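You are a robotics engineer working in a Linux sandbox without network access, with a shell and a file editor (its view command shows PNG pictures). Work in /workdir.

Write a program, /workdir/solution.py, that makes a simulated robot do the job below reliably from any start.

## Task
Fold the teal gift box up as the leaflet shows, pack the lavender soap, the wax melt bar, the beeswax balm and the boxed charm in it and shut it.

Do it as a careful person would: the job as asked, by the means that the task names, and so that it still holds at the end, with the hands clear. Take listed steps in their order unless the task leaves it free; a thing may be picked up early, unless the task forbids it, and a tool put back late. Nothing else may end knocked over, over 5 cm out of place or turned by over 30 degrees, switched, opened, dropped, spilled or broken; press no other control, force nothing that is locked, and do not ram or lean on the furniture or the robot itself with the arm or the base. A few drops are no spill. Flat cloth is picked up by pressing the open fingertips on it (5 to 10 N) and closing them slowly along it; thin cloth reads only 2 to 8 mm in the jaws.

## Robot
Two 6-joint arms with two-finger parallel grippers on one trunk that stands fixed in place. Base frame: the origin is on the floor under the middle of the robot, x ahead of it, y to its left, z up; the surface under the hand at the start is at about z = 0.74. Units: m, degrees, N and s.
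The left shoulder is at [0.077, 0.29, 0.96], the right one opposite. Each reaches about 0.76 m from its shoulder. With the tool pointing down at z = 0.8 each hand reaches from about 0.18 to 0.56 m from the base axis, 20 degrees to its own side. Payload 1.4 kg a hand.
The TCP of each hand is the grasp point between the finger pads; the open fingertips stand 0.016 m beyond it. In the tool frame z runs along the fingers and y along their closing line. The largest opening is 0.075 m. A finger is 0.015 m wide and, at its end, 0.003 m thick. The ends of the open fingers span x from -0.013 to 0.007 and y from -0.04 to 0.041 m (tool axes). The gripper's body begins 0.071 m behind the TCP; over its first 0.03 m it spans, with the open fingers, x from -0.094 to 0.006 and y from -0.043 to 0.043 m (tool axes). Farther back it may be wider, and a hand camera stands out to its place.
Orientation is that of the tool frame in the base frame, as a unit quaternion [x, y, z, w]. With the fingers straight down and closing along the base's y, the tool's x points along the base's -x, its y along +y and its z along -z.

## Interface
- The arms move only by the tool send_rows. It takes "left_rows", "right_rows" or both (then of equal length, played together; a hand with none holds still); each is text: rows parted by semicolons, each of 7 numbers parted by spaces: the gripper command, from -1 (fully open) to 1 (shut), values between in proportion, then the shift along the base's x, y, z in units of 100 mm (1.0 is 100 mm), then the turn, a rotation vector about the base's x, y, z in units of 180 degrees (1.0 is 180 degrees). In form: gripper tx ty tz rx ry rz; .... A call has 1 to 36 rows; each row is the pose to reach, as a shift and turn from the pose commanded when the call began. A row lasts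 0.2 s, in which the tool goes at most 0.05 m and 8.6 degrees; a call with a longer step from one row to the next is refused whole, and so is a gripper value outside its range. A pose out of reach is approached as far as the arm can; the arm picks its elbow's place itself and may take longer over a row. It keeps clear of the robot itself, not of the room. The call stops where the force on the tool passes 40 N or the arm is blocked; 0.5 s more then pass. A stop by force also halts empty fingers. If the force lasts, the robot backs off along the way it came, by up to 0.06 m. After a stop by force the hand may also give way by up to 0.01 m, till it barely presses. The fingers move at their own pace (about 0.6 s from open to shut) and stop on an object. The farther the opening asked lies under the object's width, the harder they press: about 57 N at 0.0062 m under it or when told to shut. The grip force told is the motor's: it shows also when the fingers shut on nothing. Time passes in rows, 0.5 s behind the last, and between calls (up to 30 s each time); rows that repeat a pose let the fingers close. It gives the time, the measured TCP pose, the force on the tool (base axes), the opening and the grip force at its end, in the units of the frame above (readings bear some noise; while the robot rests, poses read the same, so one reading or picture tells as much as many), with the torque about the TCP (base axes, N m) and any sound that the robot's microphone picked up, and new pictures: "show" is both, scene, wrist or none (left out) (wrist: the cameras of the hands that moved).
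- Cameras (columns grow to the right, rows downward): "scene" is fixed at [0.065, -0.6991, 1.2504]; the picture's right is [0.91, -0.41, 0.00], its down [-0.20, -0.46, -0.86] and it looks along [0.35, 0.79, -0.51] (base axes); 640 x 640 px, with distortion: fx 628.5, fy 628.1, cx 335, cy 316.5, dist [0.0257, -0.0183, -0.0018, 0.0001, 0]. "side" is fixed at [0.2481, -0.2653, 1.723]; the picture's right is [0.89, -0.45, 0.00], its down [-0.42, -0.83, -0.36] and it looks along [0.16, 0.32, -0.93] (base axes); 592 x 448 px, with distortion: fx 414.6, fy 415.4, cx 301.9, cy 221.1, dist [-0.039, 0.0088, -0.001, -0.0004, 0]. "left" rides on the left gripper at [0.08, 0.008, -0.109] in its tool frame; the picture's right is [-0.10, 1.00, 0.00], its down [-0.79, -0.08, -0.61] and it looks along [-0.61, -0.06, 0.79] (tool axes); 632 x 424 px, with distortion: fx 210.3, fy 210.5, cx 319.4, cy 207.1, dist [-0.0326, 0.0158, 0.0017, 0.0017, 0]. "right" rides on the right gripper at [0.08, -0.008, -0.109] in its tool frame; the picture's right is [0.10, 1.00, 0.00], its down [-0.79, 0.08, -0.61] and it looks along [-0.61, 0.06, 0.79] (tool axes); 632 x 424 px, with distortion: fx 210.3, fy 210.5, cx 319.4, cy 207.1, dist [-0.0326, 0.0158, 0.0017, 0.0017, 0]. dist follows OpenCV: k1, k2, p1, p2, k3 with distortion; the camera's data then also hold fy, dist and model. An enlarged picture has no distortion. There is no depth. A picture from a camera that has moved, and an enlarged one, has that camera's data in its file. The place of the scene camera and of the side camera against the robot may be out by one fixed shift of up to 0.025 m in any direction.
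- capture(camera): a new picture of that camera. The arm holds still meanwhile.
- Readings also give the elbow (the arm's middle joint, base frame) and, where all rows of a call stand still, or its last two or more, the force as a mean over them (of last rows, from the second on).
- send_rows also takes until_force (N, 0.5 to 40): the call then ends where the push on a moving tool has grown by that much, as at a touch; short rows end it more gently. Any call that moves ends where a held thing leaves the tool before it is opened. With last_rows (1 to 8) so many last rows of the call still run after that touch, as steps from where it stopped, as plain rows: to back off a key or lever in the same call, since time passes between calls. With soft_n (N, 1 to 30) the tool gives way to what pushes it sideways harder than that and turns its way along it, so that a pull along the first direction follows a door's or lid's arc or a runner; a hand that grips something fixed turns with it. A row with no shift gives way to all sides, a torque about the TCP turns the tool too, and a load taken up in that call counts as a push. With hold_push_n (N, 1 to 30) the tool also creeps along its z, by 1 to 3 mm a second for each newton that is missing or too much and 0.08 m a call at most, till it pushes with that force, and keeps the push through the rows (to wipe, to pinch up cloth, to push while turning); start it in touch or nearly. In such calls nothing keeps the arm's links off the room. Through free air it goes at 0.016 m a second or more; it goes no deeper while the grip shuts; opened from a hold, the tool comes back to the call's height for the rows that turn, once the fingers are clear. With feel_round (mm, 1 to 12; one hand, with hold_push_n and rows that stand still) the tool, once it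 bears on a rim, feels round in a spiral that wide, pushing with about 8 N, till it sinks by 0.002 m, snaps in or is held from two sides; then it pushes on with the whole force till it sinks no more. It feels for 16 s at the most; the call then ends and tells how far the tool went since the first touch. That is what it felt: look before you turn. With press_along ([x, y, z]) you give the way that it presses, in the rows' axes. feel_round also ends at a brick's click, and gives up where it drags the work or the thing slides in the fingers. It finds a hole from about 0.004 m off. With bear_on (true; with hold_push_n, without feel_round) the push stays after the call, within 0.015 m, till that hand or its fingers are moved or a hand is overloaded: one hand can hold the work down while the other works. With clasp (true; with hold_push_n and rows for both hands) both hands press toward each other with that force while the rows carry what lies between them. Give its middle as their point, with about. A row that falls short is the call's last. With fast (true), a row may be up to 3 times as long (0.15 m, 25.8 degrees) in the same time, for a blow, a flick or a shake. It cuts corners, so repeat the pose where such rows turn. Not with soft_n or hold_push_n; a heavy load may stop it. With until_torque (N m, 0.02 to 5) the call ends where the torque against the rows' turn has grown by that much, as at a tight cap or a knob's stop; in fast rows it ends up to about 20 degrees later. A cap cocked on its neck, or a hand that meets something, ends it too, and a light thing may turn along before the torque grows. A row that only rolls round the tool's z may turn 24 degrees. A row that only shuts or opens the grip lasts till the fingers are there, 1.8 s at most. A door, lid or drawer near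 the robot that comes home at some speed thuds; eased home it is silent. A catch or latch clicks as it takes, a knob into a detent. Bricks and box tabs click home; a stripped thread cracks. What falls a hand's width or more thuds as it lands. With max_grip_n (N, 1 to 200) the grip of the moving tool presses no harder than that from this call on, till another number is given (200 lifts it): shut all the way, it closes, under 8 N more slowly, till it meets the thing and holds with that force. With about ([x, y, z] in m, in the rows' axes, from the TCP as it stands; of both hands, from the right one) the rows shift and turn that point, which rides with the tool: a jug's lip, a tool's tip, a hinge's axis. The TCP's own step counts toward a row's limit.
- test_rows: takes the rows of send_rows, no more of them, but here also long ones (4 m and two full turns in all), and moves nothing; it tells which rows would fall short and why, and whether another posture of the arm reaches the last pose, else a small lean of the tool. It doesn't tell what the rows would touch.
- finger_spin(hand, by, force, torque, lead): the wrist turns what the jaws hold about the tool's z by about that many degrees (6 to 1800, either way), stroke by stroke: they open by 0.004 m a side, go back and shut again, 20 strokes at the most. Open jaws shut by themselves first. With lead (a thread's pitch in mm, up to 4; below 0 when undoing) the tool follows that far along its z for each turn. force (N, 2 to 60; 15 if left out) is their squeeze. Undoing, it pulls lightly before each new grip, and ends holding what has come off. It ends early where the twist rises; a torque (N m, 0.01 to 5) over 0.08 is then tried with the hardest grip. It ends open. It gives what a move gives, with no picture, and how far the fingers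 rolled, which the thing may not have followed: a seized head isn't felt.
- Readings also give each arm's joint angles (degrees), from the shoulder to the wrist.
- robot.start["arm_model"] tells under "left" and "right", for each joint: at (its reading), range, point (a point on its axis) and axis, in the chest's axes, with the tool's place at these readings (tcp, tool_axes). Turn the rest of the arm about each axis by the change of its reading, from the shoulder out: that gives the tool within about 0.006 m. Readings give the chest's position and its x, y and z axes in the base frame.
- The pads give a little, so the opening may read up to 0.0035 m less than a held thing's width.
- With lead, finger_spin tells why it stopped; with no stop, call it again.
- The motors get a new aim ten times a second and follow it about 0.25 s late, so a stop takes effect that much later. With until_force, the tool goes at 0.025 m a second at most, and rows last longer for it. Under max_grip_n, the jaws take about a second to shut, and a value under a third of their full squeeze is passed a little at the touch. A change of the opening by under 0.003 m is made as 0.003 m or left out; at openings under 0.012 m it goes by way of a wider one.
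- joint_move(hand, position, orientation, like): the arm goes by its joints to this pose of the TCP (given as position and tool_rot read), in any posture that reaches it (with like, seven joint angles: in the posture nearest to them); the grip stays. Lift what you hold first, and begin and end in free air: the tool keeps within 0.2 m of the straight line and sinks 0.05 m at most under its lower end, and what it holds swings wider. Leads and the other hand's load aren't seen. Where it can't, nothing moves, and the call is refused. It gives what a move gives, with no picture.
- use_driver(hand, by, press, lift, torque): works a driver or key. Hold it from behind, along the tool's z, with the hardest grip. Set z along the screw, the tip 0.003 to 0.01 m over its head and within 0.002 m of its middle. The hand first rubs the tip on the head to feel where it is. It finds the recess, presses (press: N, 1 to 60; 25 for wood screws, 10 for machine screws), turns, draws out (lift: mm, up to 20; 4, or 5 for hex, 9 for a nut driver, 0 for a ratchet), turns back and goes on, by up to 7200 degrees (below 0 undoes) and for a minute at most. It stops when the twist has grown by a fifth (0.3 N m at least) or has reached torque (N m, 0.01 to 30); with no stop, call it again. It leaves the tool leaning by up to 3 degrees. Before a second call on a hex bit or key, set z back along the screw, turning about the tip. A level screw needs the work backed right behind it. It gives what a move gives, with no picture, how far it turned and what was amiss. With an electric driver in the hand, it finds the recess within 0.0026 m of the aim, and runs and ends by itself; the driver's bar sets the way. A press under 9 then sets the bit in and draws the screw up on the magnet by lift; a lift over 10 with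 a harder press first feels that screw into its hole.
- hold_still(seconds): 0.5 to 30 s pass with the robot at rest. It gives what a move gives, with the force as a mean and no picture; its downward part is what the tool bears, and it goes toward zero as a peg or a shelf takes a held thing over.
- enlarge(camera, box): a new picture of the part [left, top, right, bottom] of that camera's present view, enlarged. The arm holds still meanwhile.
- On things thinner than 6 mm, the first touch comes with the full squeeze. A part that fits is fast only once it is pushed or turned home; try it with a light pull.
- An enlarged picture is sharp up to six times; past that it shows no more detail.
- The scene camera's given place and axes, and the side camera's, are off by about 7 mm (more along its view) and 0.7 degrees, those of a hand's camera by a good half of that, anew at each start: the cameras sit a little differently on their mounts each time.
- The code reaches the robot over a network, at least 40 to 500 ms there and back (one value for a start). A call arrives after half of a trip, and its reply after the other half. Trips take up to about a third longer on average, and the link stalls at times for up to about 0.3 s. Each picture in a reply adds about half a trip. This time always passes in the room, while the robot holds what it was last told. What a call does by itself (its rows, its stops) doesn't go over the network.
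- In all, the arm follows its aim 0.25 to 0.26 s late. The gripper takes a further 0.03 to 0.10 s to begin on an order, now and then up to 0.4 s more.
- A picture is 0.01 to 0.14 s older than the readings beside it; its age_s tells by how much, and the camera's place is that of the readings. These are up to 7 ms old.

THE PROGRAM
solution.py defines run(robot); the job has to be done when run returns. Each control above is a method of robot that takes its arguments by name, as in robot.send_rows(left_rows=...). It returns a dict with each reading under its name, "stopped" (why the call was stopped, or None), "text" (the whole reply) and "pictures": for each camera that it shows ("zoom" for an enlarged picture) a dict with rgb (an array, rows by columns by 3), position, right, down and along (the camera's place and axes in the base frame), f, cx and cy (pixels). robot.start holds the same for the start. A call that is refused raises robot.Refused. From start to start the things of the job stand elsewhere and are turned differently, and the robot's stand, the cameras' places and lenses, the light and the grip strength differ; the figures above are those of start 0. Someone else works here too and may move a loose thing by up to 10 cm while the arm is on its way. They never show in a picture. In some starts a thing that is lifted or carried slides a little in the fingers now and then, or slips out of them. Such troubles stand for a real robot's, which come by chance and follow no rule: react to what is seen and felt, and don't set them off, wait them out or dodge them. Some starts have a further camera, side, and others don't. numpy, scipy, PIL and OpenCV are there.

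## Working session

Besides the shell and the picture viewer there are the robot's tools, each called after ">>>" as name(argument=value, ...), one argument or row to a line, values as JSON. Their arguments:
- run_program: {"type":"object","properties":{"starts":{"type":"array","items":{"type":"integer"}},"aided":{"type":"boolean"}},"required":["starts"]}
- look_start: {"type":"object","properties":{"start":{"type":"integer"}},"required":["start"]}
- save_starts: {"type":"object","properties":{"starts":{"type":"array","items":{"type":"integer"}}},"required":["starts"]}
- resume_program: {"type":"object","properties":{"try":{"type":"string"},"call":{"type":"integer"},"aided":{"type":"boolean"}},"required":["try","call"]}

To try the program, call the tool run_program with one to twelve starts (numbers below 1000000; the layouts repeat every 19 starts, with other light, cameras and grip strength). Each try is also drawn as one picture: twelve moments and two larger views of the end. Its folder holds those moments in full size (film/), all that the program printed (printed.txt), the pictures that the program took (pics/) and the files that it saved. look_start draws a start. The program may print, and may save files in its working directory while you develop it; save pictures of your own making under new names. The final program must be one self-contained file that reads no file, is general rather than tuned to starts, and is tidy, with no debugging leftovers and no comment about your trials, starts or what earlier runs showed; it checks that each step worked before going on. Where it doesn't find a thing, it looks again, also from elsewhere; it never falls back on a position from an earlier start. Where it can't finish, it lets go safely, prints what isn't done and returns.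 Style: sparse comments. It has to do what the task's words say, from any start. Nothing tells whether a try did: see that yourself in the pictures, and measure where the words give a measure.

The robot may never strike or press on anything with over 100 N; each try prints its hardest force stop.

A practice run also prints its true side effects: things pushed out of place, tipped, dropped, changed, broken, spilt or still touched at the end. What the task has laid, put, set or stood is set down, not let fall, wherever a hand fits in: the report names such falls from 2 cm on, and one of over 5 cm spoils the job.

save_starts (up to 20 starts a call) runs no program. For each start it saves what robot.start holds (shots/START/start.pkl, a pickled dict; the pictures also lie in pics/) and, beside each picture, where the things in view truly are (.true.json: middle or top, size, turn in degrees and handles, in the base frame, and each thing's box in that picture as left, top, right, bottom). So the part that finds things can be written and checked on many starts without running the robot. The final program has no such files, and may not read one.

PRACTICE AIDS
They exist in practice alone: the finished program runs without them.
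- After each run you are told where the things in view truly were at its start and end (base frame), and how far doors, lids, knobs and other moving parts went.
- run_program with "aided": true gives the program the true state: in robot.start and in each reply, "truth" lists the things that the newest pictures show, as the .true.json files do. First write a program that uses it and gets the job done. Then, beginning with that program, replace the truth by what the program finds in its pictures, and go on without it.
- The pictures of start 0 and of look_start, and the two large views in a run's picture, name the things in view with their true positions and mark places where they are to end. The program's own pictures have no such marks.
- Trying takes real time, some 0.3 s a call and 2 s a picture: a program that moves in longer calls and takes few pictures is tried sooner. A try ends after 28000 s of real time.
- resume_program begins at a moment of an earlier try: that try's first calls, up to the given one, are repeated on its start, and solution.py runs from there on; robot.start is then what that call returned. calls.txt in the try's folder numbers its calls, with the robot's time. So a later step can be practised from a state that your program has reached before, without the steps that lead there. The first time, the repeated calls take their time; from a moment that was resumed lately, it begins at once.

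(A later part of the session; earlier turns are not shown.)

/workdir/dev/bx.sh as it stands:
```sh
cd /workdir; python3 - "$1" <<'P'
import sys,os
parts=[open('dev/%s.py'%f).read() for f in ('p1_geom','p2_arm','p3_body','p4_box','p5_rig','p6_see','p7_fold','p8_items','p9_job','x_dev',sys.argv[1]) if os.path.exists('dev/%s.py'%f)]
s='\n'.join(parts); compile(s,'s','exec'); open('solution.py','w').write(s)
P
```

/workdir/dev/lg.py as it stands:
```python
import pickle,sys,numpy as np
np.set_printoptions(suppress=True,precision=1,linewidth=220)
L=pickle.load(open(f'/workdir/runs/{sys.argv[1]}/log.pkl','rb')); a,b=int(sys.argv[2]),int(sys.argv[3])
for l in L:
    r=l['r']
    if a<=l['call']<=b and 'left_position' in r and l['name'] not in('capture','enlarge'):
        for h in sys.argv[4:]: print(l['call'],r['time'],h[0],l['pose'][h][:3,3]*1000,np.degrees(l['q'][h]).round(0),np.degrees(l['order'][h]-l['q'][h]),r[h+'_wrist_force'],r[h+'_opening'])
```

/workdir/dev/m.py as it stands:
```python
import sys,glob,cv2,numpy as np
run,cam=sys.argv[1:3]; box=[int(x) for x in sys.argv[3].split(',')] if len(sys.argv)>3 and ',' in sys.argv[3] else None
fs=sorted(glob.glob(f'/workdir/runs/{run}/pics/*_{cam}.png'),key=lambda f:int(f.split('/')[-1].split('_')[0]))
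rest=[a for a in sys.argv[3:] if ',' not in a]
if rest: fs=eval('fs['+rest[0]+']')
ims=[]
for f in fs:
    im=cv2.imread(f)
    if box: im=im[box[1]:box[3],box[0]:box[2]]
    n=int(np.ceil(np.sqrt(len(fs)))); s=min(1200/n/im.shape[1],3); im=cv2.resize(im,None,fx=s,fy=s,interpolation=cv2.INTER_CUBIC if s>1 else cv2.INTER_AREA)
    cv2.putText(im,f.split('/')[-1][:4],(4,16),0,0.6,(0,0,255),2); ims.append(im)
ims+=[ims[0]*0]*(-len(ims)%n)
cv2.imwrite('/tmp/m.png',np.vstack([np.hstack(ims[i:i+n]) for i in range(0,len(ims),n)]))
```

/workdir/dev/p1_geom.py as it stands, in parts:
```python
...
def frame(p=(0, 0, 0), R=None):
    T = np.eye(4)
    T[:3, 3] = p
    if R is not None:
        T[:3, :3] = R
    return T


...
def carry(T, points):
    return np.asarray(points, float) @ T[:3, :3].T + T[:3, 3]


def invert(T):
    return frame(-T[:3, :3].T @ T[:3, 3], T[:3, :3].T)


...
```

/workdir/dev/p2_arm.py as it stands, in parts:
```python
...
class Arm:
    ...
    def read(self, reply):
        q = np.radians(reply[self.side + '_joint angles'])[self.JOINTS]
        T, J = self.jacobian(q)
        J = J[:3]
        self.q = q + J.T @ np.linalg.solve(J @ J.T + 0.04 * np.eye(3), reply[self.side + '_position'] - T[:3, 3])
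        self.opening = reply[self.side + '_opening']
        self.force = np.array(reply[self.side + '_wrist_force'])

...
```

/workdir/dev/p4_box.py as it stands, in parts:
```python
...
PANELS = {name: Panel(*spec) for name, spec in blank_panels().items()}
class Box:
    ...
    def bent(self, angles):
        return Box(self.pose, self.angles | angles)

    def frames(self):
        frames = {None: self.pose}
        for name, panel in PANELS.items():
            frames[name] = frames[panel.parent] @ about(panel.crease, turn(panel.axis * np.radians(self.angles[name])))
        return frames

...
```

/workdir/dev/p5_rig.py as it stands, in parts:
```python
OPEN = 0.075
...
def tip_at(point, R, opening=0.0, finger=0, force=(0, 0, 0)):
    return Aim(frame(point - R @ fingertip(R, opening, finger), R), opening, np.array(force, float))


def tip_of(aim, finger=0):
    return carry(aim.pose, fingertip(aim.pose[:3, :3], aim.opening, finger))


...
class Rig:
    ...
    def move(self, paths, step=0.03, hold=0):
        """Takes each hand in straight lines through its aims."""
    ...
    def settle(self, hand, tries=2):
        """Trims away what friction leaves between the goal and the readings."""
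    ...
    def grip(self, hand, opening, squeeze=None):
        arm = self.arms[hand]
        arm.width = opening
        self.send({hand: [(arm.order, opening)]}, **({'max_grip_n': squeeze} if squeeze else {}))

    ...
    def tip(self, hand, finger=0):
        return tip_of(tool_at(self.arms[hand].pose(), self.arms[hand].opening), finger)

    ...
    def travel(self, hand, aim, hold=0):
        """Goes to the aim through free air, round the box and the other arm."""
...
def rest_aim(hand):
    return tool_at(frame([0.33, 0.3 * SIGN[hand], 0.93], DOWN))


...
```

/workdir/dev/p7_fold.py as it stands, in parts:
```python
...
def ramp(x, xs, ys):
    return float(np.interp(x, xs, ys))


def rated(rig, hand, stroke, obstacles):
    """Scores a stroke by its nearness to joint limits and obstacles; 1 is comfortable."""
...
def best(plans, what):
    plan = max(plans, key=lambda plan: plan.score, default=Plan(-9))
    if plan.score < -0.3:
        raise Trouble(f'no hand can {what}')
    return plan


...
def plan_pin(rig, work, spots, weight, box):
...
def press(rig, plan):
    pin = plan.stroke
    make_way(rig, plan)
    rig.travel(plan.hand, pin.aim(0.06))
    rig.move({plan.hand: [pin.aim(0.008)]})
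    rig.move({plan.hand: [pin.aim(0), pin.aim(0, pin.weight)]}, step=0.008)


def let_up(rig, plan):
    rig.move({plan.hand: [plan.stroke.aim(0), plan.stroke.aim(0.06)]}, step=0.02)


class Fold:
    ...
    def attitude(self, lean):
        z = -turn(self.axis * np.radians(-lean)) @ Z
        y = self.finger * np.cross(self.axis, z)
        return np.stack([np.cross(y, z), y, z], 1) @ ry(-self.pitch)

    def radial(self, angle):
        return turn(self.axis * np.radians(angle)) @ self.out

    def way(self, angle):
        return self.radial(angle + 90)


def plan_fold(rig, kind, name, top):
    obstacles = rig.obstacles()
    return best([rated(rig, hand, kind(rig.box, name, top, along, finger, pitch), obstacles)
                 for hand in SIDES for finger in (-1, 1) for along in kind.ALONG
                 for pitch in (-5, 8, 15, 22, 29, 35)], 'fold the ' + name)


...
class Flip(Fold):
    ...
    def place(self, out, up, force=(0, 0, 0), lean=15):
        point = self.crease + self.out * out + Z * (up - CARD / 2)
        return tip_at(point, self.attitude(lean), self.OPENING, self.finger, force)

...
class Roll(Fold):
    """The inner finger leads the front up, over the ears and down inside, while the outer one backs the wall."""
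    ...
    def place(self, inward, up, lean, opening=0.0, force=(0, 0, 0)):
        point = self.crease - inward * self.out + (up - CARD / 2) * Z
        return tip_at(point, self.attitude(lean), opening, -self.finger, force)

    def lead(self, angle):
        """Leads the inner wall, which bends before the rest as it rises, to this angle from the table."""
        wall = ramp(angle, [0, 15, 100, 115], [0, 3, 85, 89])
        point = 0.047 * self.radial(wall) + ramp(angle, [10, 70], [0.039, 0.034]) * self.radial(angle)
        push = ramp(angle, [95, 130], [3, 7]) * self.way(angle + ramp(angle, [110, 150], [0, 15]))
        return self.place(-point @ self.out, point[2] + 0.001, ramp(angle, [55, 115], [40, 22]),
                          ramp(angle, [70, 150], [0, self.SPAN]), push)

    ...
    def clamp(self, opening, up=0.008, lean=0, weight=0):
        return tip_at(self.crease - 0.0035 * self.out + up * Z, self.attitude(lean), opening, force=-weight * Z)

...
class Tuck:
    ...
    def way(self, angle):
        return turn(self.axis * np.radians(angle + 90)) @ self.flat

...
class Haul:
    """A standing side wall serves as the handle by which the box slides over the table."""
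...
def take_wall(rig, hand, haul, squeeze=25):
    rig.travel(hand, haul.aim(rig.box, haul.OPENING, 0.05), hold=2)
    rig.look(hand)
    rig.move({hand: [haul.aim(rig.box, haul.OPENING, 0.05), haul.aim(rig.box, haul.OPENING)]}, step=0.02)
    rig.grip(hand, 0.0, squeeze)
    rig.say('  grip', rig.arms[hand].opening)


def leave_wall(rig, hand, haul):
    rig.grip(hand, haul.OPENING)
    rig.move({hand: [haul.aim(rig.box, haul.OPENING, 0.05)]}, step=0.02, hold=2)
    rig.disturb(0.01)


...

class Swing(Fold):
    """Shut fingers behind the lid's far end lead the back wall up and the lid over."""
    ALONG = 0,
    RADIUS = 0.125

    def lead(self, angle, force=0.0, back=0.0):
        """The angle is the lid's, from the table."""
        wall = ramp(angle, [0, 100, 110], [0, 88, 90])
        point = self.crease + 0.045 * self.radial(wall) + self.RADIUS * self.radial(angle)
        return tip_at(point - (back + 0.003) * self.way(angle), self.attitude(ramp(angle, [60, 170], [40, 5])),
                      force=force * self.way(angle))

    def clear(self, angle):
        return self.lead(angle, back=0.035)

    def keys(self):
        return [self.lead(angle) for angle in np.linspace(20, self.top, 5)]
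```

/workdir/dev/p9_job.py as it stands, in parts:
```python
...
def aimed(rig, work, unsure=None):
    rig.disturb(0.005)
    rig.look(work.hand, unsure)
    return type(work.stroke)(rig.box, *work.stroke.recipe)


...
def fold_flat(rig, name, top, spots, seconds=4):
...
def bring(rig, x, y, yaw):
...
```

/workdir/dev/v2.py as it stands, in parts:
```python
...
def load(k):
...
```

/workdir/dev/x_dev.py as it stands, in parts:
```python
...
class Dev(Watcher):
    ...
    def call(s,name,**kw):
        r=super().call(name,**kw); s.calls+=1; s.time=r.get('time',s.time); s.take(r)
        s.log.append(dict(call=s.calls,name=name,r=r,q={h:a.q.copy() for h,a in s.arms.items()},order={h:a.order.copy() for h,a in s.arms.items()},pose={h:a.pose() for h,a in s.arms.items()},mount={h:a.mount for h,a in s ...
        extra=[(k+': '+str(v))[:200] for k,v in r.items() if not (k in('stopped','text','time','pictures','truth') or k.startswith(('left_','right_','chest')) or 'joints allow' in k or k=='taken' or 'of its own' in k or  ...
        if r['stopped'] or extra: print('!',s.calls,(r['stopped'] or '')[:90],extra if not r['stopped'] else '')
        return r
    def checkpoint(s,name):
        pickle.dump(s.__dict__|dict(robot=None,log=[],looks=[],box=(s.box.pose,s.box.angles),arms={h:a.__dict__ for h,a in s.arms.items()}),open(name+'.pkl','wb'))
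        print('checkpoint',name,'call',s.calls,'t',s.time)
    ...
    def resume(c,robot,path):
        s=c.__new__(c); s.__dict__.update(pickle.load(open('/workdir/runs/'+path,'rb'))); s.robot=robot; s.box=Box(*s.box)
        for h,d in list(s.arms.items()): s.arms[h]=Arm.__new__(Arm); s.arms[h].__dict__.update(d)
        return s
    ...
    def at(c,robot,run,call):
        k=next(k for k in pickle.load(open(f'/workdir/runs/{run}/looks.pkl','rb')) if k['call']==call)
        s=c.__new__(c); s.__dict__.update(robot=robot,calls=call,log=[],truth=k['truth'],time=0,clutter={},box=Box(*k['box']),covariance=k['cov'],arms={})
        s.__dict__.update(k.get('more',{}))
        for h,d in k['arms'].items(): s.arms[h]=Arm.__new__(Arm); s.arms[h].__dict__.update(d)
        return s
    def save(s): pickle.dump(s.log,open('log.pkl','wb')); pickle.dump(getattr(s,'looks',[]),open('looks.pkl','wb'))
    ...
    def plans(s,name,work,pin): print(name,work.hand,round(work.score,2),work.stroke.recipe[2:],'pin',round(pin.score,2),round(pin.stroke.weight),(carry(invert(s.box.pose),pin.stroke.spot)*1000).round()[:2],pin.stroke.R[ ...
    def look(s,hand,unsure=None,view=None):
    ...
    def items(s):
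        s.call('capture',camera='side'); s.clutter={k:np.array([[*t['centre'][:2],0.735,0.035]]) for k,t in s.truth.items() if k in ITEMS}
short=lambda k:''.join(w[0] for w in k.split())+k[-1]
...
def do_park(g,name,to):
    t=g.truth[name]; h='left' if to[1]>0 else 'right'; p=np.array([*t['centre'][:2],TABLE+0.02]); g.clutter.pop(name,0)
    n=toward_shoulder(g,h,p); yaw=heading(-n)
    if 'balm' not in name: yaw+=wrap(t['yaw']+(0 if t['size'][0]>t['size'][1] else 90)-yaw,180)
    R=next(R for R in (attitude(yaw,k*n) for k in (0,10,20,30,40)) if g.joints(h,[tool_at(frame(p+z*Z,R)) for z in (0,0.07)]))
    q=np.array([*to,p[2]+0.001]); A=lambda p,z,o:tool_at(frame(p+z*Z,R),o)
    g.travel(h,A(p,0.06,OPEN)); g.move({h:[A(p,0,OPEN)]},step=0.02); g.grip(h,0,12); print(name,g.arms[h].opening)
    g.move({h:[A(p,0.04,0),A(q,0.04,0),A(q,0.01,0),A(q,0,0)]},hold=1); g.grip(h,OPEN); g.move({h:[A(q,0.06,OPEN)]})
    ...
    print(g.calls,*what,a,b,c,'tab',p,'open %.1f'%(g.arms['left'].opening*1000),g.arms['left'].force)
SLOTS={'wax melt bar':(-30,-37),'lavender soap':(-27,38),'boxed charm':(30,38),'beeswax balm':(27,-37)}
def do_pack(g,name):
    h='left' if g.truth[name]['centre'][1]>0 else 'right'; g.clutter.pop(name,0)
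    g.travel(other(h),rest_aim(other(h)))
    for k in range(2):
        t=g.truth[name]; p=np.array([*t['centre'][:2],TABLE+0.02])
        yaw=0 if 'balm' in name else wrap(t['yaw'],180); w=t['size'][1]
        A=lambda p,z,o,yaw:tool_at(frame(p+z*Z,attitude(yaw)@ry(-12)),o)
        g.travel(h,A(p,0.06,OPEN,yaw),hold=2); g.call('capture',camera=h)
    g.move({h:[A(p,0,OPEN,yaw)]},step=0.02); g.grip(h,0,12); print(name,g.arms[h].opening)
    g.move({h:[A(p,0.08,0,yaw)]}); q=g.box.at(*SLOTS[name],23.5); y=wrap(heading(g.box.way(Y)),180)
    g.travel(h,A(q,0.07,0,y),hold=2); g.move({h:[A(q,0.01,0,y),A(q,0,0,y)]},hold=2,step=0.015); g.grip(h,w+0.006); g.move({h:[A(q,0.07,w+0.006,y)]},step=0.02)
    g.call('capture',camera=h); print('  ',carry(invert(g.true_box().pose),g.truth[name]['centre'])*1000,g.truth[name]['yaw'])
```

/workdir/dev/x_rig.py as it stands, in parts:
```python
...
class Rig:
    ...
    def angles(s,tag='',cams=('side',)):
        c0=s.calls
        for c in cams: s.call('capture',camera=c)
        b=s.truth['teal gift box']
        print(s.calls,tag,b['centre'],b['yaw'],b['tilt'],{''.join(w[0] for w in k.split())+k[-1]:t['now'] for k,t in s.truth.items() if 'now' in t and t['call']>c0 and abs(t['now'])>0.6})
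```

>>> resume_program(
  try="058_start6",
  call=379,
  aided=true,
)

```text
start 6: the program ran to its end; ended at 877 s after 63 calls; force stops 0; side effects: none; picture: runs/059_start6/film.png
truly, at the start (base frame, m): teal gift box middle [0.386, -0.015, 0.741], turned -100.0 degrees; lavender soap middle [0.34, 0.211, 0.749], turned -44.0 degrees; teal gift box inside top [0.388, -0.015, 0.743], turned -100.0 degrees; wax melt bar middle [0.445, 0.23, 0.748], turned -3.0 degrees; beeswax balm middle [0.358, -0.214, 0.749], turned -13.0 degrees; boxed charm middle [0.567, -0.224, 0.748], turned -34.0 degrees; teal gift box right front ear middle [0.267, -0.11, 0.741], turned to -0.0 degrees (shut 90.0, open 0.0); teal gift box left front ear middle [0.305, 0.115, 0.741], turned to -0.0 degrees (shut 90.0, open 0.0); teal gift box right side middle [0.367, -0.127, 0.741], turned to 0.0 degrees (shut 90.0, open 0.0); teal gift box left side middle [0.406, 0.098, 0.741], turned to 0.0 degrees (shut 90.0, open 0.0); teal gift box front wall middle [0.288, 0.002, 0.741], turned to -0.0 degrees (shut 90.0, open 0.0); teal gift box wall top middle [0.263, 0.006, 0.741], turned to -0.0 degrees (shut 90.0, open 0.0); teal gift box inner wall middle [0.238, 0.011, 0.741], turned to -0.0 degrees (shut 90.0, open 0.0); teal gift box right back ear middle [0.464, -0.144, 0.741], turned to 0.0 degrees (shut 90.0, open 0.0); teal gift box left back ear middle [0.503, 0.081, 0.741], turned to 0.0 degrees (shut 90.0, open 0.0); teal gift box back wall middle [0.484, -0.032, 0.741], turned to -0.0 degrees (shut 90.0, open 0.0)
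truly, at the end (base frame, m): teal gift box middle [0.379, 0.019, 0.741], turned 180.0 degrees; lavender soap middle [0.409, 0.042, 0.76], turned -2.0 degrees; teal gift box inside top [0.379, 0.018, 0.743], turned 180.0 degrees; wax melt bar middle [0.341, 0.049, 0.751], turned -1.0 degrees; beeswax balm middle [0.345, -0.013, 0.752], turned -14.0 degrees; boxed charm middle [0.42, -0.014, 0.751], turned -1.0 degrees; teal gift box lid flap middle [0.378, -0.183, 0.877], turned to 103.4 degrees (shut 90.0, open 0.0); teal gift box right lid wing middle [0.294, -0.135, 0.833], turned to 100.2 degrees (shut 90.0, open 0.0); teal gift box lid middle [0.378, -0.145, 0.819], turned to 0.2 degrees (shut 90.0, open 0.0); teal gift box left lid wing middle [0.465, -0.135, 0.833], turned to 91.0 degrees (shut 90.0, open 0.0); teal gift box wall top middle [0.379, 0.093, 0.787], turned to 81.2 degrees (shut 90.0, open 0.0); teal gift box front wall middle [0.379, 0.096, 0.764], turned to 89.4 degrees (shut 90.0, open 0.0); teal gift box inner wall middle [0.379, 0.089, 0.765], turned to 97.8 degrees (shut 90.0, open 0.0); teal gift box back wall middle [0.378, -0.074, 0.756], turned to 41.3 degrees (shut 90.0, open 0.0); teal gift box right back ear middle [0.312, -0.055, 0.764], turned to 86.2 degrees (shut 90.0, open 0.0); teal gift box left back ear middle [0.445, -0.055, 0.764], turned to 86.8 degrees (shut 90.0, open 0.0)
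truly, parts that move: teal gift box right front ear turns from 90 (shut) to 0 (open) degrees: -0 at the start, -0 to 89.6 on the way, 89.6 at the end; teal gift box left front ear turns from 90 (shut) to 0 (open) degrees: -0 at the start, -0 to -0 on the way, -0 at the end; teal gift box right side turns from 90 (shut) to 0 (open) degrees: 0 at the start, 0 to 90.1 on the way, 90.1 at the end; teal gift box left side turns from 90 (shut) to 0 (open) degrees: 0 at the start, 0 to 90 on the way, 90 at the end; teal gift box front wall turns from 90 (shut) to 0 (open) degrees: -0 at the start, -0 to 89.4 on the way, 89.4 at the end; teal gift box wall top turns from 90 (shut) to 0 (open) degrees: -0 at the start, -0 to 81.2 on the way, 81.2 at the end; teal gift box inner wall turns from 90 (shut) to 0 (open) degrees: -0 at the start, -0 to 97.8 on the way, 97.8 at the end; teal gift box right back ear turns from 90 (shut) to 0 (open) degrees: 0 at the start, 0 to 86.2 on the way, 86.2 at the end
379 haul left right side 1.0
382  look l 92/106 [3 2 0] 
384   grip 0.0023
388  look l 95/108 [ 4  1 -1] 
wax melt bar 0.0356
   [-30. -38.  11.] -1.0
lavender soap 0.0439
   [-22.  30.  20.] -2.0
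boxed charm 0.0356
   [33. 41. 11.] -1.0
beeswax balm 0.0459
   [ 32. -34.  12.] -14.0
checkpoint packed call 442 t 877.2
```

```bash
cd /workdir/dev; cat >> x_dev.py <<'P'
def lid_state(g,*what,cam='side'):
    g.call('capture',camera=cam); b=g.truth['teal gift box']
    print(g.calls,*what,b['centre'][:2],b['tilt'],' '.join('%s=%s'%(short(k),g.truth[k]['now'] if g.truth[k]['call']==g.calls else '?') for k in('back wall','lid','lid flap','left lid wing','right lid wing')),carry(invert(g.box.pose),g.tip('right'))*1000,g.arms['right'].force)
P
cat > e14.py <<'P'
def run(robot):
    g=Dev.resume(robot,'059_start6/packed.pkl')
    try:
        roll=Roll(g.box,'front wall',90,0,1,8)
        g.travel('left',roll.clamp(0.03,0.075),hold=2); g.look('left'); roll=Roll(g.box,'front wall',90,0,1,8)
        g.move({'left':[roll.clamp(0.025,0.03)]},step=0.015); g.grip('left',0,25); g.move({'left':[roll.clamp(0,0.03,weight=8)]})
        sw=Swing(g.box,'back wall',180,0,-1,8); a0=42
        A=sw.lead(a0,back=0.015); out=A._replace(pose=frame(0.04*sw.out)@A.pose)
        g.travel('right',out); g.move({'right':[A]+[sw.lead(a,1) for a in np.linspace(a0,115,8)]},step=0.02,hold=3); lid_state(g,115,cam='scene')
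        g.arms['left'].width=0.025; g.move({'left':[roll.clamp(0.025,0.03)]},hold=2); g.move({'left':[roll.clamp(0.025,0.06),roll.place(-0.06,0.07,25,0.025)]}); lid_state(g,'free')
        g.checkpoint('half')
        for a in (130,145,155,163,170,180):
            g.move({'right':[sw.lead(a,1.5)]},step=0.012,hold=2); lid_state(g,a,cam='scene' if a in(145,163) else 'side')
        g.move({'right':[sw.lead(180,10)]},hold=15); lid_state(g,'pressed')
        g.move({'right':[sw.lead(180),sw.lead(170),sw.lead(150),sw.lead(120,back=0.03)]},step=0.015,hold=2); lid_state(g,'released')
        g.call('hold_still',seconds=10); lid_state(g,'later',cam='scene')
    finally: g.save()
P
sh bx.sh e14
```

```text
(no output)
```

>>> resume_program(
  try="059_start6",
  call=442,
  aided=true,
)

```text
start 6: the program ran to its end; ended at 927 s after 29 calls; force stops 0; side effects: gw box lid is still touched; picture: runs/060_start6/film.png
truly, at the start (base frame, m): teal gift box middle [0.386, -0.015, 0.741], turned -100.0 degrees; lavender soap middle [0.34, 0.211, 0.749], turned -44.0 degrees; teal gift box inside top [0.388, -0.015, 0.743], turned -100.0 degrees; wax melt bar middle [0.445, 0.23, 0.748], turned -3.0 degrees; beeswax balm middle [0.358, -0.214, 0.749], turned -13.0 degrees; boxed charm middle [0.567, -0.224, 0.748], turned -34.0 degrees; teal gift box right front ear middle [0.267, -0.11, 0.741], turned to -0.0 degrees (shut 90.0, open 0.0); teal gift box left front ear middle [0.305, 0.115, 0.741], turned to -0.0 degrees (shut 90.0, open 0.0); teal gift box right side middle [0.367, -0.127, 0.741], turned to 0.0 degrees (shut 90.0, open 0.0); teal gift box left side middle [0.406, 0.098, 0.741], turned to 0.0 degrees (shut 90.0, open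 0.0); teal gift box front wall middle [0.288, 0.002, 0.741], turned to -0.0 degrees (shut 90.0, open 0.0); teal gift box wall top middle [0.263, 0.006, 0.741], turned to -0.0 degrees (shut 90.0, open 0.0); teal gift box inner wall middle [0.238, 0.011, 0.741], turned to -0.0 degrees (shut 90.0, open 0.0); teal gift box right back ear middle [0.464, -0.144, 0.741], turned to 0.0 degrees (shut 90.0, open 0.0); teal gift box left back ear middle [0.503, 0.081, 0.741], turned to 0.0 degrees (shut 90.0, open 0.0); teal gift box back wall middle [0.484, -0.032, 0.741], turned to -0.0 degrees (shut 90.0, open 0.0)
truly, at the end (base frame, m): teal gift box middle [0.379, 0.018, 0.741], turned 180.0 degrees; lavender soap middle [0.409, 0.041, 0.752], turned -1.0 degrees; teal gift box inside top [0.379, 0.016, 0.743], turned 180.0 degrees; wax melt bar middle [0.341, 0.049, 0.751], turned -1.0 degrees; beeswax balm middle [0.345, -0.014, 0.752], turned -14.0 degrees; boxed charm middle [0.42, -0.015, 0.751], turned -1.0 degrees; teal gift box lid flap middle [0.378, -0.009, 0.897], turned to 103.3 degrees (shut 90.0, open 0.0); teal gift box lid middle [0.378, -0.053, 0.844], turned to 58.5 degrees (shut 90.0, open 0.0); teal gift box wall top middle [0.379, 0.092, 0.787], turned to 80.8 degrees (shut 90.0, open 0.0); teal gift box front wall middle [0.379, 0.095, 0.764], turned to 89.4 degrees (shut 90.0, open 0.0); teal gift box inner wall middle [0.379, 0.088, 0.765], turned to 98.2 degrees (shut 90.0, open 0.0); teal gift box right front ear middle [0.316, 0.092, 0.764], turned to 89.6 degrees (shut 90.0, open 0.0); teal gift box left lid wing middle [0.465, -0.037, 0.839], turned to 91.0 degrees (shut 90.0, open 0.0); teal gift box right lid wing middle [0.294, -0.036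, 0.84], turned to 100.2 degrees (shut 90.0, open 0.0); teal gift box back wall middle [0.378, -0.071, 0.76], turned to 56.4 degrees (shut 90.0, open 0.0); teal gift box left back ear middle [0.444, -0.056, 0.764], turned to 87.3 degrees (shut 90.0, open 0.0)
truly, parts that move: teal gift box right front ear turns from 90 (shut) to 0 (open) degrees: -0 at the start, -0 to 89.6 on the way, 89.6 at the end; teal gift box left front ear turns from 90 (shut) to 0 (open) degrees: -0 at the start, -0 to -0 on the way, -0 at the end; teal gift box right side turns from 90 (shut) to 0 (open) degrees: 0 at the start, 0 to 90.1 on the way, 90.1 at the end; teal gift box left side turns from 90 (shut) to 0 (open) degrees: 0 at the start, 0 to 90 on the way, 90 at the end; teal gift box front wall turns from 90 (shut) to 0 (open) degrees: -0 at the start, -0 to 89.7 on the way, 89.4 at the end; teal gift box wall top turns from 90 (shut) to 0 (open) degrees: -0 at the start, -0 to 81.2 on the way, 80.8 at the end; teal gift box inner wall turns from 90 (shut) to 0 (open) degrees: -0 at the start, -0 to 99.2 on the way, 98.2 at the end; teal gift box right back ear turns from 90 (shut) to 0 (open) degrees: 0 at the start, 0 to 86.2 on the way, 86.1 at the end
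444  look l 80/85 [3 1 0] 
450 115 [0.379, 0.018] 0 bwl=? ld=24.3 lfp=103.4 llwg=91.0 rlwg=100.2 [ 26.53  -2.02 159.97] [-3.  -2.5  0.3]
453 free [0.379, 0.018] 0 bwl=90.6 ld=24.4 lfp=103.4 llwg=91.0 rlwg=100.2 [ 26.41  -2.18 159.84] [-3.6 -3.   0.5]
checkpoint half call 453 t 896.2
455 130 [0.379, 0.018] 0 bwl=90.6 ld=40.7 lfp=103.4 llwg=91.0 rlwg=100.2 [ -2.85  -1.83 141.66] [-3.9 -3.9  0.6]
457 145 [0.379, 0.018] 0 bwl=? ld=55.8 lfp=103.4 llwg=91.0 rlwg=100.2 [-24.33  -2.48 118.18] [-3.7 -5.   0.6]
459 155 [0.379, 0.018] 0 bwl=? ld=66.5 lfp=103.4 llwg=91.0 rlwg=100.2 [-35.36  -2.53  98.48] [-3.8 -4.2  0.5]
461 163 [0.379, 0.018] 0 bwl=? ld=74.6 lfp=103.4 llwg=91.0 rlwg=100.2 [-41.41  -2.54  82.27] [-3.1 -3.9  0.2]
463 170 [0.379, 0.018] 0 bwl=? ld=81.8 lfp=103.3 llwg=91.0 rlwg=100.2 [-44.41  -2.79  67.27] [-2.9 -4.6  1. ]
465 180 [0.379, 0.018] 0 bwl=? ld=91.7 lfp=103.2 llwg=91.0 rlwg=100.2 [-45.7   -3.06  46.53] [ 0.3 -0.1  1.7]
467 pressed [0.379, 0.018] 0 bwl=? ld=92.6 lfp=103.9 llwg=91.0 rlwg=100.2 [-44.86  -3.4   43.16] [-1.5 -2.4 11.7]
469 released [0.379, 0.018] 0 bwl=56.6 ld=58.5 lfp=103.3 llwg=91.0 rlwg=100.2 [ 46.2    0.2  168.61] [4.  2.  0.8]
471 later [0.379, 0.018] 0 bwl=56.4 ld=58.5 lfp=103.3 llwg=91.0 rlwg=100.2 [ 46.55  -0.23 168.74] [ 3.9  1.9 -0.9]
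```

```bash
cd /workdir; python3 dev/m.py 060_start6 scene 170,130,520,450 1:
```

```text
(no output)
```

View /tmp/m.png

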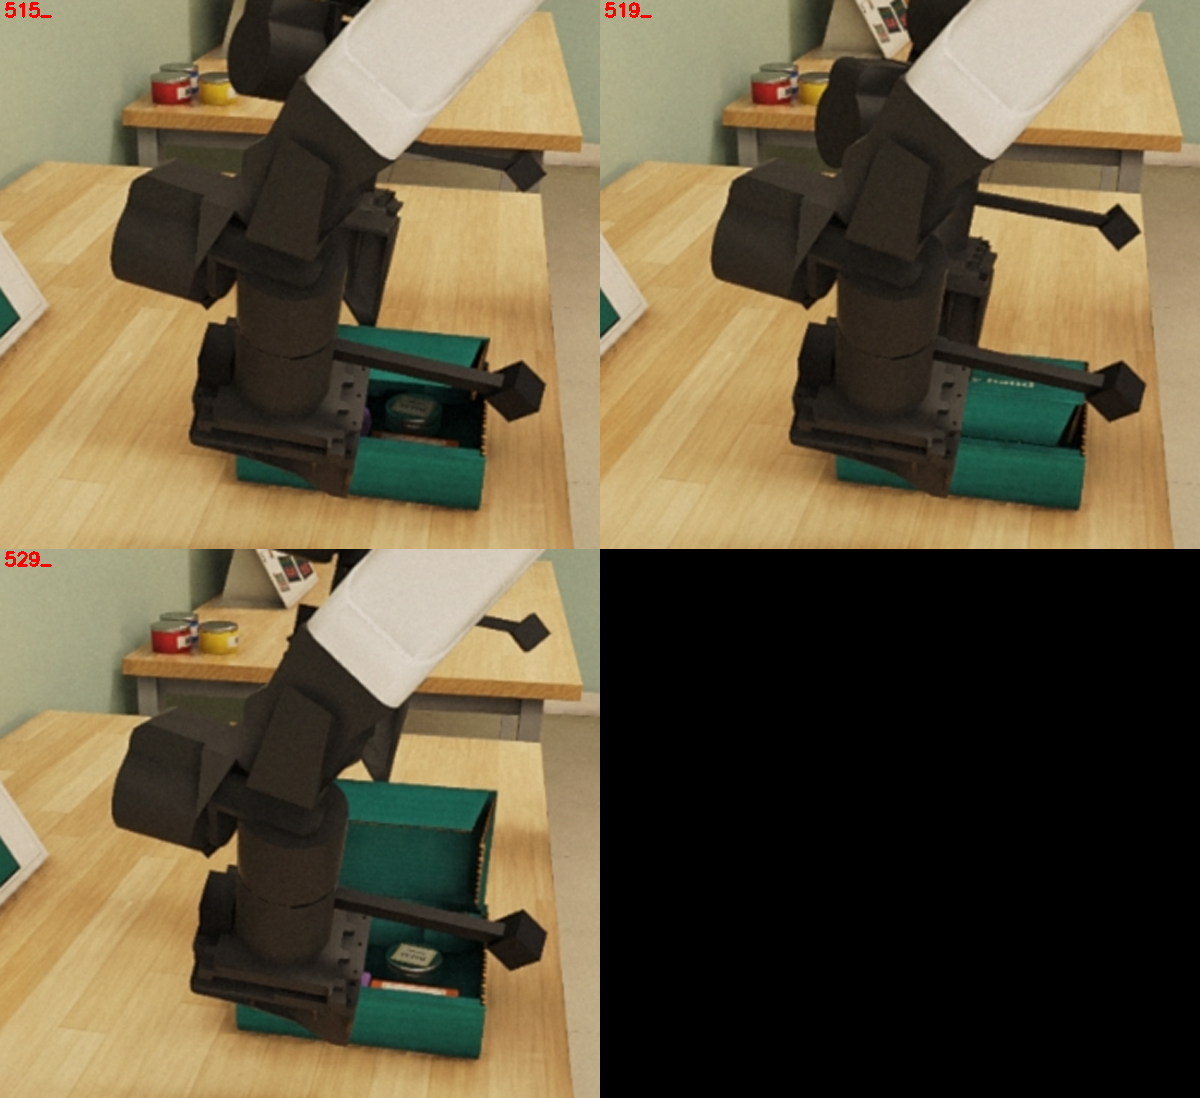

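```bash
cd /workdir; python3 dev/lg.py 058_start6 360 377 right; python3 - <<'P'
import pickle
L=pickle.load(open('/workdir/runs/058_start6/log.pkl','rb'))
for l in L:
    t={x['name'].replace('teal gift box ',''):x for x in l['r'].get('truth',[])} if l['r'].get('pictures') else {}
    if t and l['call']<380: print(l['call'],{k:(t[k]['now'],t[k]['centre'][2]) for k in('back wall','lid','left lid wing') if k in t})
P
```

```text
360 729.0 r [ 330.3 -301.9  929.5] [  0.  12. 104.  66.  91.   0.] [ 0.1 -0.9 -1.1  1.1  0.6 -0.5] [-0.3, -0.7, -1.8] 0.0749
361 733.7 r [ 470.6 -110.6  823.8] [ 28.  40.  88.  41.  87. -62.] [ 0.3  1.  -1.1 -0.4 -0.5 -0.7] [-2.2, -1.4, -0.1] 0.03
363 735.5 r [ 467.4 -111.   774.6] [ 28.  45.  91.  33.  87. -63.] [ 0.3  1.   0.7 -1.6 -0.5 -0.6] [-0.6, 0.2, 0.6] 0.03
364 737.8 r [ 471.1 -108.7  774.7] [ 28.  45.  91.  32.  87. -63.] [ 0.2  0.9  0.7 -0.5 -0.6 -0.4] [-0.2, -0.6, 2.7] 0.0026
365 741.6 r [471.3 -60.2 860.3] [ 33.  47.  65.  61.  86. -64.] [ 0.6 -0.1 -1.2  0.5 -1.3 -0.3] [-4.3, -3.4, -2.8] 0.0026
367 742.9 r [471.8 -78.5 844.8] [ 31.  42.  77.  50.  85. -65.] [-0.5 -1.5  1.1 -0.8  0.9 -0.7] [3.5, 3.6, 0.6] 0.003
368 744.8 r [471.3 -78.6 843.1] [ 31.  43.  78.  49.  85. -65.] [-0.5 -1.6  0.8 -0.5  1.  -0.8] [1.1, 0.1, 0.3] 0.0297
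369 746.4 r [472.8 -81.  892.4] [ 31.  40.  71.  59.  86. -65.] [-0.2 -1.3 -1.4  1.3  0.7 -0.5] [-0.4, -0.4, -2.1] 0.0297
372 752.6 r [ 383.4 -188.9  753.8] [  1.  41. 117.  15.  52.   8.] [-0.1  1.3 -0.4 -1.3 -0.9  0.4] [-0.6, 0.7, 1.9] 0.0
373 760.0 r [394.6  50.7 923.4] [37. 36. 76. 47. 75. 43.] [ 0.5  1.2 -1.2  0.6  0.6  0.7] [-3.8, -3.2, -0.3] 0.0
375 763.6 r [ 393.2 -103.3  865. ] [ 14.  25. 111.  26.  56.  24.] [-0.2  0.8  0.7 -0.8 -1.3 -0.4] [0.0, 0.0, 0.8] 0.0
377 765.7 r [ 339.  -294.   929.4] [  1.  12. 103.  64.  89.   2.] [-0.3 -1.1 -0.6  2.6  2.4 -1.8] [-0.2, 0.3, -1.6] 0.0749
362 {'left lid wing': (100.6, 0.758)}
366 {'lid': (4.5, 0.815), 'left lid wing': (98.9, 0.83)}
370 {'back wall': (8.7, 0.745)}
371 {'back wall': (8.7, 0.745)}
374 {'back wall': (90.5, 0.764), 'lid': (11.9, 0.856)}
376 {'back wall': (44.2, 0.757), 'lid': (0.8, 0.823)}
379 {'back wall': (41.7, 0.757), 'lid': (0.4, 0.819), 'left lid wing': (91.0, 0.834)}
```

```bash
cd /workdir/dev; python3 - <<'P'
s=open('p7_fold.py').read()
a=s.index("class Swing(Fold):")
s=s[:a]+'''class Swing(Fold):
    """The inner finger leads the back wall up and the lid over; in the end the outer one backs the wall."""
    ALONG = 0,
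    AJAR = 163

    def lead(self, angle, force=0.0, back=0.0, brace=0.0):
        """The angle is the lid's, from the table."""
        radius = ramp(angle, [115, 160, 180], [0.125, 0.068, 0.064])
        point = self.crease + 0.045 * self.radial(ramp(angle, [0, 100, 110], [0, 88, 90])) + radius * self.radial(angle)
        return tip_at(point - (back + 0.002) * self.way(angle), self.attitude(ramp(angle, [60, 120], [40, 25])),
                      ramp(angle, [115, 150], [0, OPEN]), -self.finger, force * self.way(angle) - brace * self.out)

    def before(self, angle):
        aim = self.lead(angle, back=0.012)
        return aim._replace(pose=frame(0.04 * self.out) @ aim.pose)

    def keys(self):
        return [self.before(12)] + [self.lead(angle, 2) for angle in np.linspace(12, self.top, 6)]


class Nudge(Fold):
    """Shut fingertips, coming from the front, bend the flap of the nearly shut lid in over the front wall."""
    ALONG = 0,

    def __init__(self, box, *recipe):
        super().__init__(box, *recipe)
        self.box = box

    def aim(self, bend, lid=Swing.AJAR, force=0.0, back=0.0):
        flap = self.box.bent({'back wall': 90, 'lid': lid - 90, 'lid flap': bend}).frames()['lid flap']
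        point = carry(flap, PANELS['lid flap'].crease + [0.027, 0, -0.004])
        return tip_at(point + back * self.out, self.attitude(30), force=force * flap[:3, 2])

    def keys(self):
        return [self.aim(55, back=0.035), self.aim(55), self.aim(self.top, force=4)]
'''
open('p7_fold.py','w').write(s)
s=open('p9_job.py').read()
s+='''

def raise_back(rig):
    """Lifts the lid by a wing until the back crease takes a set, then leads the back wall upright."""
    boxes = [rig.box.bent({'back wall': angle, 'lid': 0.12 * angle}) for angle in np.linspace(0, 48, 7)]
    work = plan_fold(rig, Swing, 'back wall', 102)
    hand = work.hand
    lift = best([rated(rig, hand, Haul(boxes, f'{side} lid wing', 0.025, finger, lean * rig.box.way(X)), np.empty((0, 4)))
                 for side in SIDES for finger in (-1, 1) for lean in (0, 10, 20)], 'lift the lid')
    both = lift._replace(balls=[*lift.balls, *work.balls], ordered=[*lift.ordered, *work.ordered])
    pin = plan_pin(rig, both, [rig.box.at(x, 0, 3) for x in (0, -20)], 14, rig.box)
    rig.plans('back', work, pin)
    press(rig, pin)
    take_wall(rig, hand, lift.stroke, 10)
    rig.move({hand: [lift.stroke.aim(box) for box in boxes[1:]]}, step=0.02, hold=12)
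    rig.move({hand: [lift.stroke.aim(box) for box in boxes[5:1:-1]]}, step=0.02)
    rig.box = boxes[2]
    leave_wall(rig, hand, lift.stroke)
    swing = aimed(rig, work, {'back wall': range(0, 40, 2)})
    start = rig.box.angles['back wall'] + rig.box.angles['lid']
    rig.travel(hand, swing.before(start))
    rig.move({hand: [swing.lead(start, back=0.01)] + [swing.lead(a, 1) for a in np.linspace(start, swing.top, 9)]},
             step=0.02, hold=10)
    rig.move({hand: [swing.lead(angle) for angle in (85, 70, 55, 40)] + [swing.before(40)]}, step=0.02)
    rig.box = rig.box.bent({'back wall': 43, 'lid': 1})
    rig.travel(hand, rest_aim(hand))
    let_up(rig, pin)
    rig.look(pin.hand, {'back wall': range(0, 90, 2)})
'''
open('p9_job.py','w').write(s)
s=open('x_dev.py').read()
s=s.replace("SLOTS={'wax melt bar':(-30,-37),'lavender soap':(-27,38),'boxed charm':(30,38),'beeswax balm':(27,-37)}","SLOTS={'wax melt bar':(-30,34),'lavender soap':(27,-36),'boxed charm':(-30,-42),'beeswax balm':(27,38)}")
s=s.replace("g.move({h:[A(p,0,OPEN,yaw)]},step=0.02); g.grip(h,0,12); print(name,g.arms[h].opening)\n    g.move({h:[A(p,0.08","g.move({h:[A(p,0,OPEN,yaw)]},step=0.02); g.settle(h); g.grip(h,0,12); print(name,g.arms[h].opening)\n    g.move({h:[A(p,0.08")
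s=s.replace("g.move({h:[A(q,0.01,0,y),A(q,0,0,y)]},hold=2,step=0.015)","g.move({h:[A(q,0.025,0,y)]},step=0.015); g.settle(h); g.move({h:[A(q,0,0,y)]},hold=2,step=0.01)")
open('x_dev.py','w').write(s)
P
cat > e14.py <<'P'
def run(robot):
    g=Dev.resume(robot,'057_start6/front.pkl')
    try:
        g.travel('right',rest_aim('right')); g.items()
        do_park(g,'lavender soap',(0.33,0.42)); do_park(g,'wax melt bar',(0.45,0.42)); g.items()
        bring(g,0.38,0.025,-90)
        fold_flat(g,'lid flap',105,[(195,0),(180,30),(180,-30)],3); g.checkpoint('flap')
        raise_back(g); g.checkpoint('raised'); g.items()
        for n in SLOTS: do_pack(g,n)
        g.travel('right',rest_aim('right')); g.checkpoint('packed')
    finally: g.save()
P
sh bx.sh e14
```

```text
(no output)
```

>>> resume_program(
  try="057_start6",
  call=291,
  aided=true,
)

```text
start 6: the program crashed; ended at 703 s after 55 calls; force stops 0; side effects: none; picture: runs/061_start6/film.png
truly, at the start (base frame, m): teal gift box middle [0.386, -0.015, 0.741], turned -100.0 degrees; lavender soap middle [0.34, 0.211, 0.749], turned -44.0 degrees; teal gift box inside top [0.388, -0.015, 0.743], turned -100.0 degrees; wax melt bar middle [0.445, 0.23, 0.748], turned -3.0 degrees; beeswax balm middle [0.358, -0.214, 0.749], turned -13.0 degrees; boxed charm middle [0.567, -0.224, 0.748], turned -34.0 degrees; teal gift box right front ear middle [0.267, -0.11, 0.741], turned to -0.0 degrees (shut 90.0, open 0.0); teal gift box left front ear middle [0.305, 0.115, 0.741], turned to -0.0 degrees (shut 90.0, open 0.0); teal gift box right side middle [0.367, -0.127, 0.741], turned to 0.0 degrees (shut 90.0, open 0.0); teal gift box left side middle [0.406, 0.098, 0.741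], turned to 0.0 degrees (shut 90.0, open 0.0); teal gift box front wall middle [0.288, 0.002, 0.741], turned to -0.0 degrees (shut 90.0, open 0.0); teal gift box wall top middle [0.263, 0.006, 0.741], turned to -0.0 degrees (shut 90.0, open 0.0); teal gift box inner wall middle [0.238, 0.011, 0.741], turned to -0.0 degrees (shut 90.0, open 0.0); teal gift box right back ear middle [0.464, -0.144, 0.741], turned to 0.0 degrees (shut 90.0, open 0.0); teal gift box left back ear middle [0.503, 0.081, 0.741], turned to 0.0 degrees (shut 90.0, open 0.0); teal gift box back wall middle [0.484, -0.032, 0.741], turned to -0.0 degrees (shut 90.0, open 0.0)
truly, at the end (base frame, m): teal gift box middle [0.379, 0.033, 0.742], turned 179.0 degrees; lavender soap middle [0.331, 0.412, 0.749], turned -23.0 degrees; teal gift box inside top [0.379, 0.031, 0.743], turned 179.0 degrees; wax melt bar middle [0.455, 0.413, 0.748], turned -3.0 degrees; beeswax balm middle [0.332, -0.419, 0.749], turned -14.0 degrees; boxed charm middle [0.449, -0.42, 0.748], turned -34.0 degrees; teal gift box lid flap middle [0.376, -0.24, 0.758], turned to 63.1 degrees (shut 90.0, open 0.0); teal gift box lid middle [0.377, -0.16, 0.741], turned to 0.0 degrees (shut 90.0, open 0.0); teal gift box right lid wing middle [0.293, -0.162, 0.758], turned to 100.2 degrees (shut 90.0, open 0.0); teal gift box left lid wing middle [0.461, -0.164, 0.758], turned to 100.6 degrees (shut 90.0, open 0.0); teal gift box back wall middle [0.378, -0.066, 0.742], turned to -0.0 degrees (shut 90.0, open 0.0); teal gift box right back ear middle [0.312, -0.041, 0.764], turned to 85.5 degrees (shut 90.0, open 0.0); teal gift box left back ear middle [0.445, -0.043, 0.764], turned to 86.3 degrees (shut 90.0, open 0.0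); teal gift box right side middle [0.288, 0.034, 0.764], turned to 90.1 degrees (shut 90.0, open 0.0); teal gift box left side middle [0.471, 0.032, 0.764], turned to 90.0 degrees (shut 90.0, open 0.0); teal gift box inner wall middle [0.38, 0.103, 0.765], turned to 97.8 degrees (shut 90.0, open 0.0)
truly, parts that move: teal gift box right front ear turns from 90 (shut) to 0 (open) degrees: -0 at the start, -0 to 92.5 on the way, 89.6 at the end; teal gift box left front ear turns from 90 (shut) to 0 (open) degrees: -0 at the start, -0 to 92.5 on the way, 89.6 at the end; teal gift box right side turns from 90 (shut) to 0 (open) degrees: 0 at the start, 0 to 90.1 on the way, 90.1 at the end; teal gift box left side turns from 90 (shut) to 0 (open) degrees: 0 at the start, 0 to 90 on the way, 90 at the end; teal gift box front wall turns from 90 (shut) to 0 (open) degrees: -0 at the start, -0 to 90.7 on the way, 89.4 at the end; teal gift box wall top turns from 90 (shut) to 0 (open) degrees: -0 at the start, -0 to 97.2 on the way, 81.2 at the end; teal gift box inner wall turns from 90 (shut) to 0 (open) degrees: -0 at the start, -0 to 109.3 on the way, 97.8 at the end; teal gift box right back ear turns from 90 (shut) to 0 (open) degrees: 0 at the start, 0 to 85.8 on the way, 85.5 at the end
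lavender soap 0.0439
wax melt bar 0.0356
306 haul left right side 1.0
309  look l 95/101 [4 2 0] 
311   grip 0.0023
315  look l 83/91 [6 0 1] 
315 pry lid flap right 1.0 (0, -1, 8)
318  look r 233/235 [0 6 0] 
326   rolled 0.0521
327   rolled 0.0409
331  look r 195/197 [1 4 0] lfp=12/11~3
lid flap right 1.0 (0, -1, 8) pin 0.82 18 [195.   0.] [ 0.13 -0.32 -0.94]
337  look r 185/186 [3 3 0] 
346  look r 213/216 [3 2 0] lfp=60/63~2
checkpoint flap call 346 t 703.0
Traceback (most recent call last):
  File "solution.py", line 1554, in run
    raise_back(g); g.checkpoint('raised'); g.items()
    ~~~~~~~~~~^^^
  File "solution.py", line 1446, in raise_back
    pin = plan_pin(rig, both, [rig.box.at(x, 0, 3) for x in (0, -20)], 14, rig.box)
  File "solution.py", line 926, in plan_pin
    away, force = level(spot - work.balls[1, -1, :3]), bearable(rig.arms[hand], spot, weight)
                               ~~~~~~~~~~^^^^^^^^^^^
TypeError: list indices must be integers or slices, not tuple
```

```bash
cd /workdir/dev; python3 - <<'P'
s=open('p9_job.py').read()
s=s.replace("balls=[*lift.balls, *work.balls], ordered=[*lift.ordered, *work.ordered])","balls=np.r_[lift.balls, work.balls], ordered=np.r_[lift.ordered, work.ordered])")
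open('p9_job.py','w').write(s)
P
cat > e14.py <<'P'
def shut1(g):
    roll=Roll(g.box,'front wall',90,0,1,8)
    g.travel('left',roll.clamp(0.03,0.075),hold=2); g.look('left'); roll=Roll(g.box,'front wall',90,0,1,8)
    g.move({'left':[roll.clamp(0.025,0.03)]},step=0.015); g.grip('left',0,25); g.move({'left':[roll.clamp(0,0.03,weight=8)]})
    sw=Swing(g.box,'back wall',180,0,-1,8); a0=g.box.angles['back wall']; nu=Nudge(g.box,'front wall',106,0,1,8)
    g.travel('right',sw.before(a0)); g.move({'right':[sw.lead(a0,back=0.01)]+[sw.lead(a,1) for a in np.linspace(a0,115,8)]},step=0.02,hold=3)
    g.move({'left':[roll.clamp(0.025,0.03)]},hold=2); g.move({'left':[roll.clamp(0.025,0.06),nu.aim(55,back=0.035)]}); lid_state(g,'free')
    g.checkpoint('half')
    for a in (130,145,155,163):
        g.move({'right':[sw.lead(a,1.5)]},step=0.012,hold=2); lid_state(g,a,cam='scene' if a in(163,) else 'side')
    g.checkpoint('ajar')
    W=lambda:carry(invert(g.box.pose),g.tip('left'))*1000
    g.move({'left':[nu.aim(55)]},step=0.012,hold=2); lid_state(g,'near',W())
    for b,f in ((75,1.5),(90,3),(106,4.5)):
        g.move({'left':[nu.aim(b,force=f)],'right':[sw.lead(163,1.5,brace=f)]},step=0.005,hold=2); lid_state(g,b,W(),carry(invert(g.box.pose),tip_of(nu.aim(b)))*1000,cam='scene' if b==106 else 'side')
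    g.move({'left':[nu.aim(104,168,force=4.5)],'right':[sw.lead(168,2.5,brace=4.5)]},step=0.005,hold=2); lid_state(g,168,W())
    g.move({'left':[nu.aim(90,166,back=0.02)],'right':[sw.lead(169,4)]},step=0.005,hold=2); lid_state(g,'off',W())
    g.move({'right':[sw.lead(180,8)]},step=0.005,hold=15); lid_state(g,'pressed')
    g.move({'right':[sw.lead(180),sw.lead(180,back=0.06)]},step=0.015,hold=2); lid_state(g,'released')
    g.travel('left',rest_aim('left')); g.move({'right':[rest_aim('right')]})
    for k in range(2): g.call('hold_still',seconds=30); lid_state(g,'later',cam='scene' if k else 'side')
def run(robot):
    g=Dev.resume(robot,'061_start6/flap.pkl')
    try:
        raise_back(g); g.checkpoint('raised'); g.items()
        for n in SLOTS: do_pack(g,n)
        g.travel('right',rest_aim('right')); g.checkpoint('packed')
        shut1(g)
    finally: g.save()
P
sh bx.sh e14
```

```text
(no output)
```

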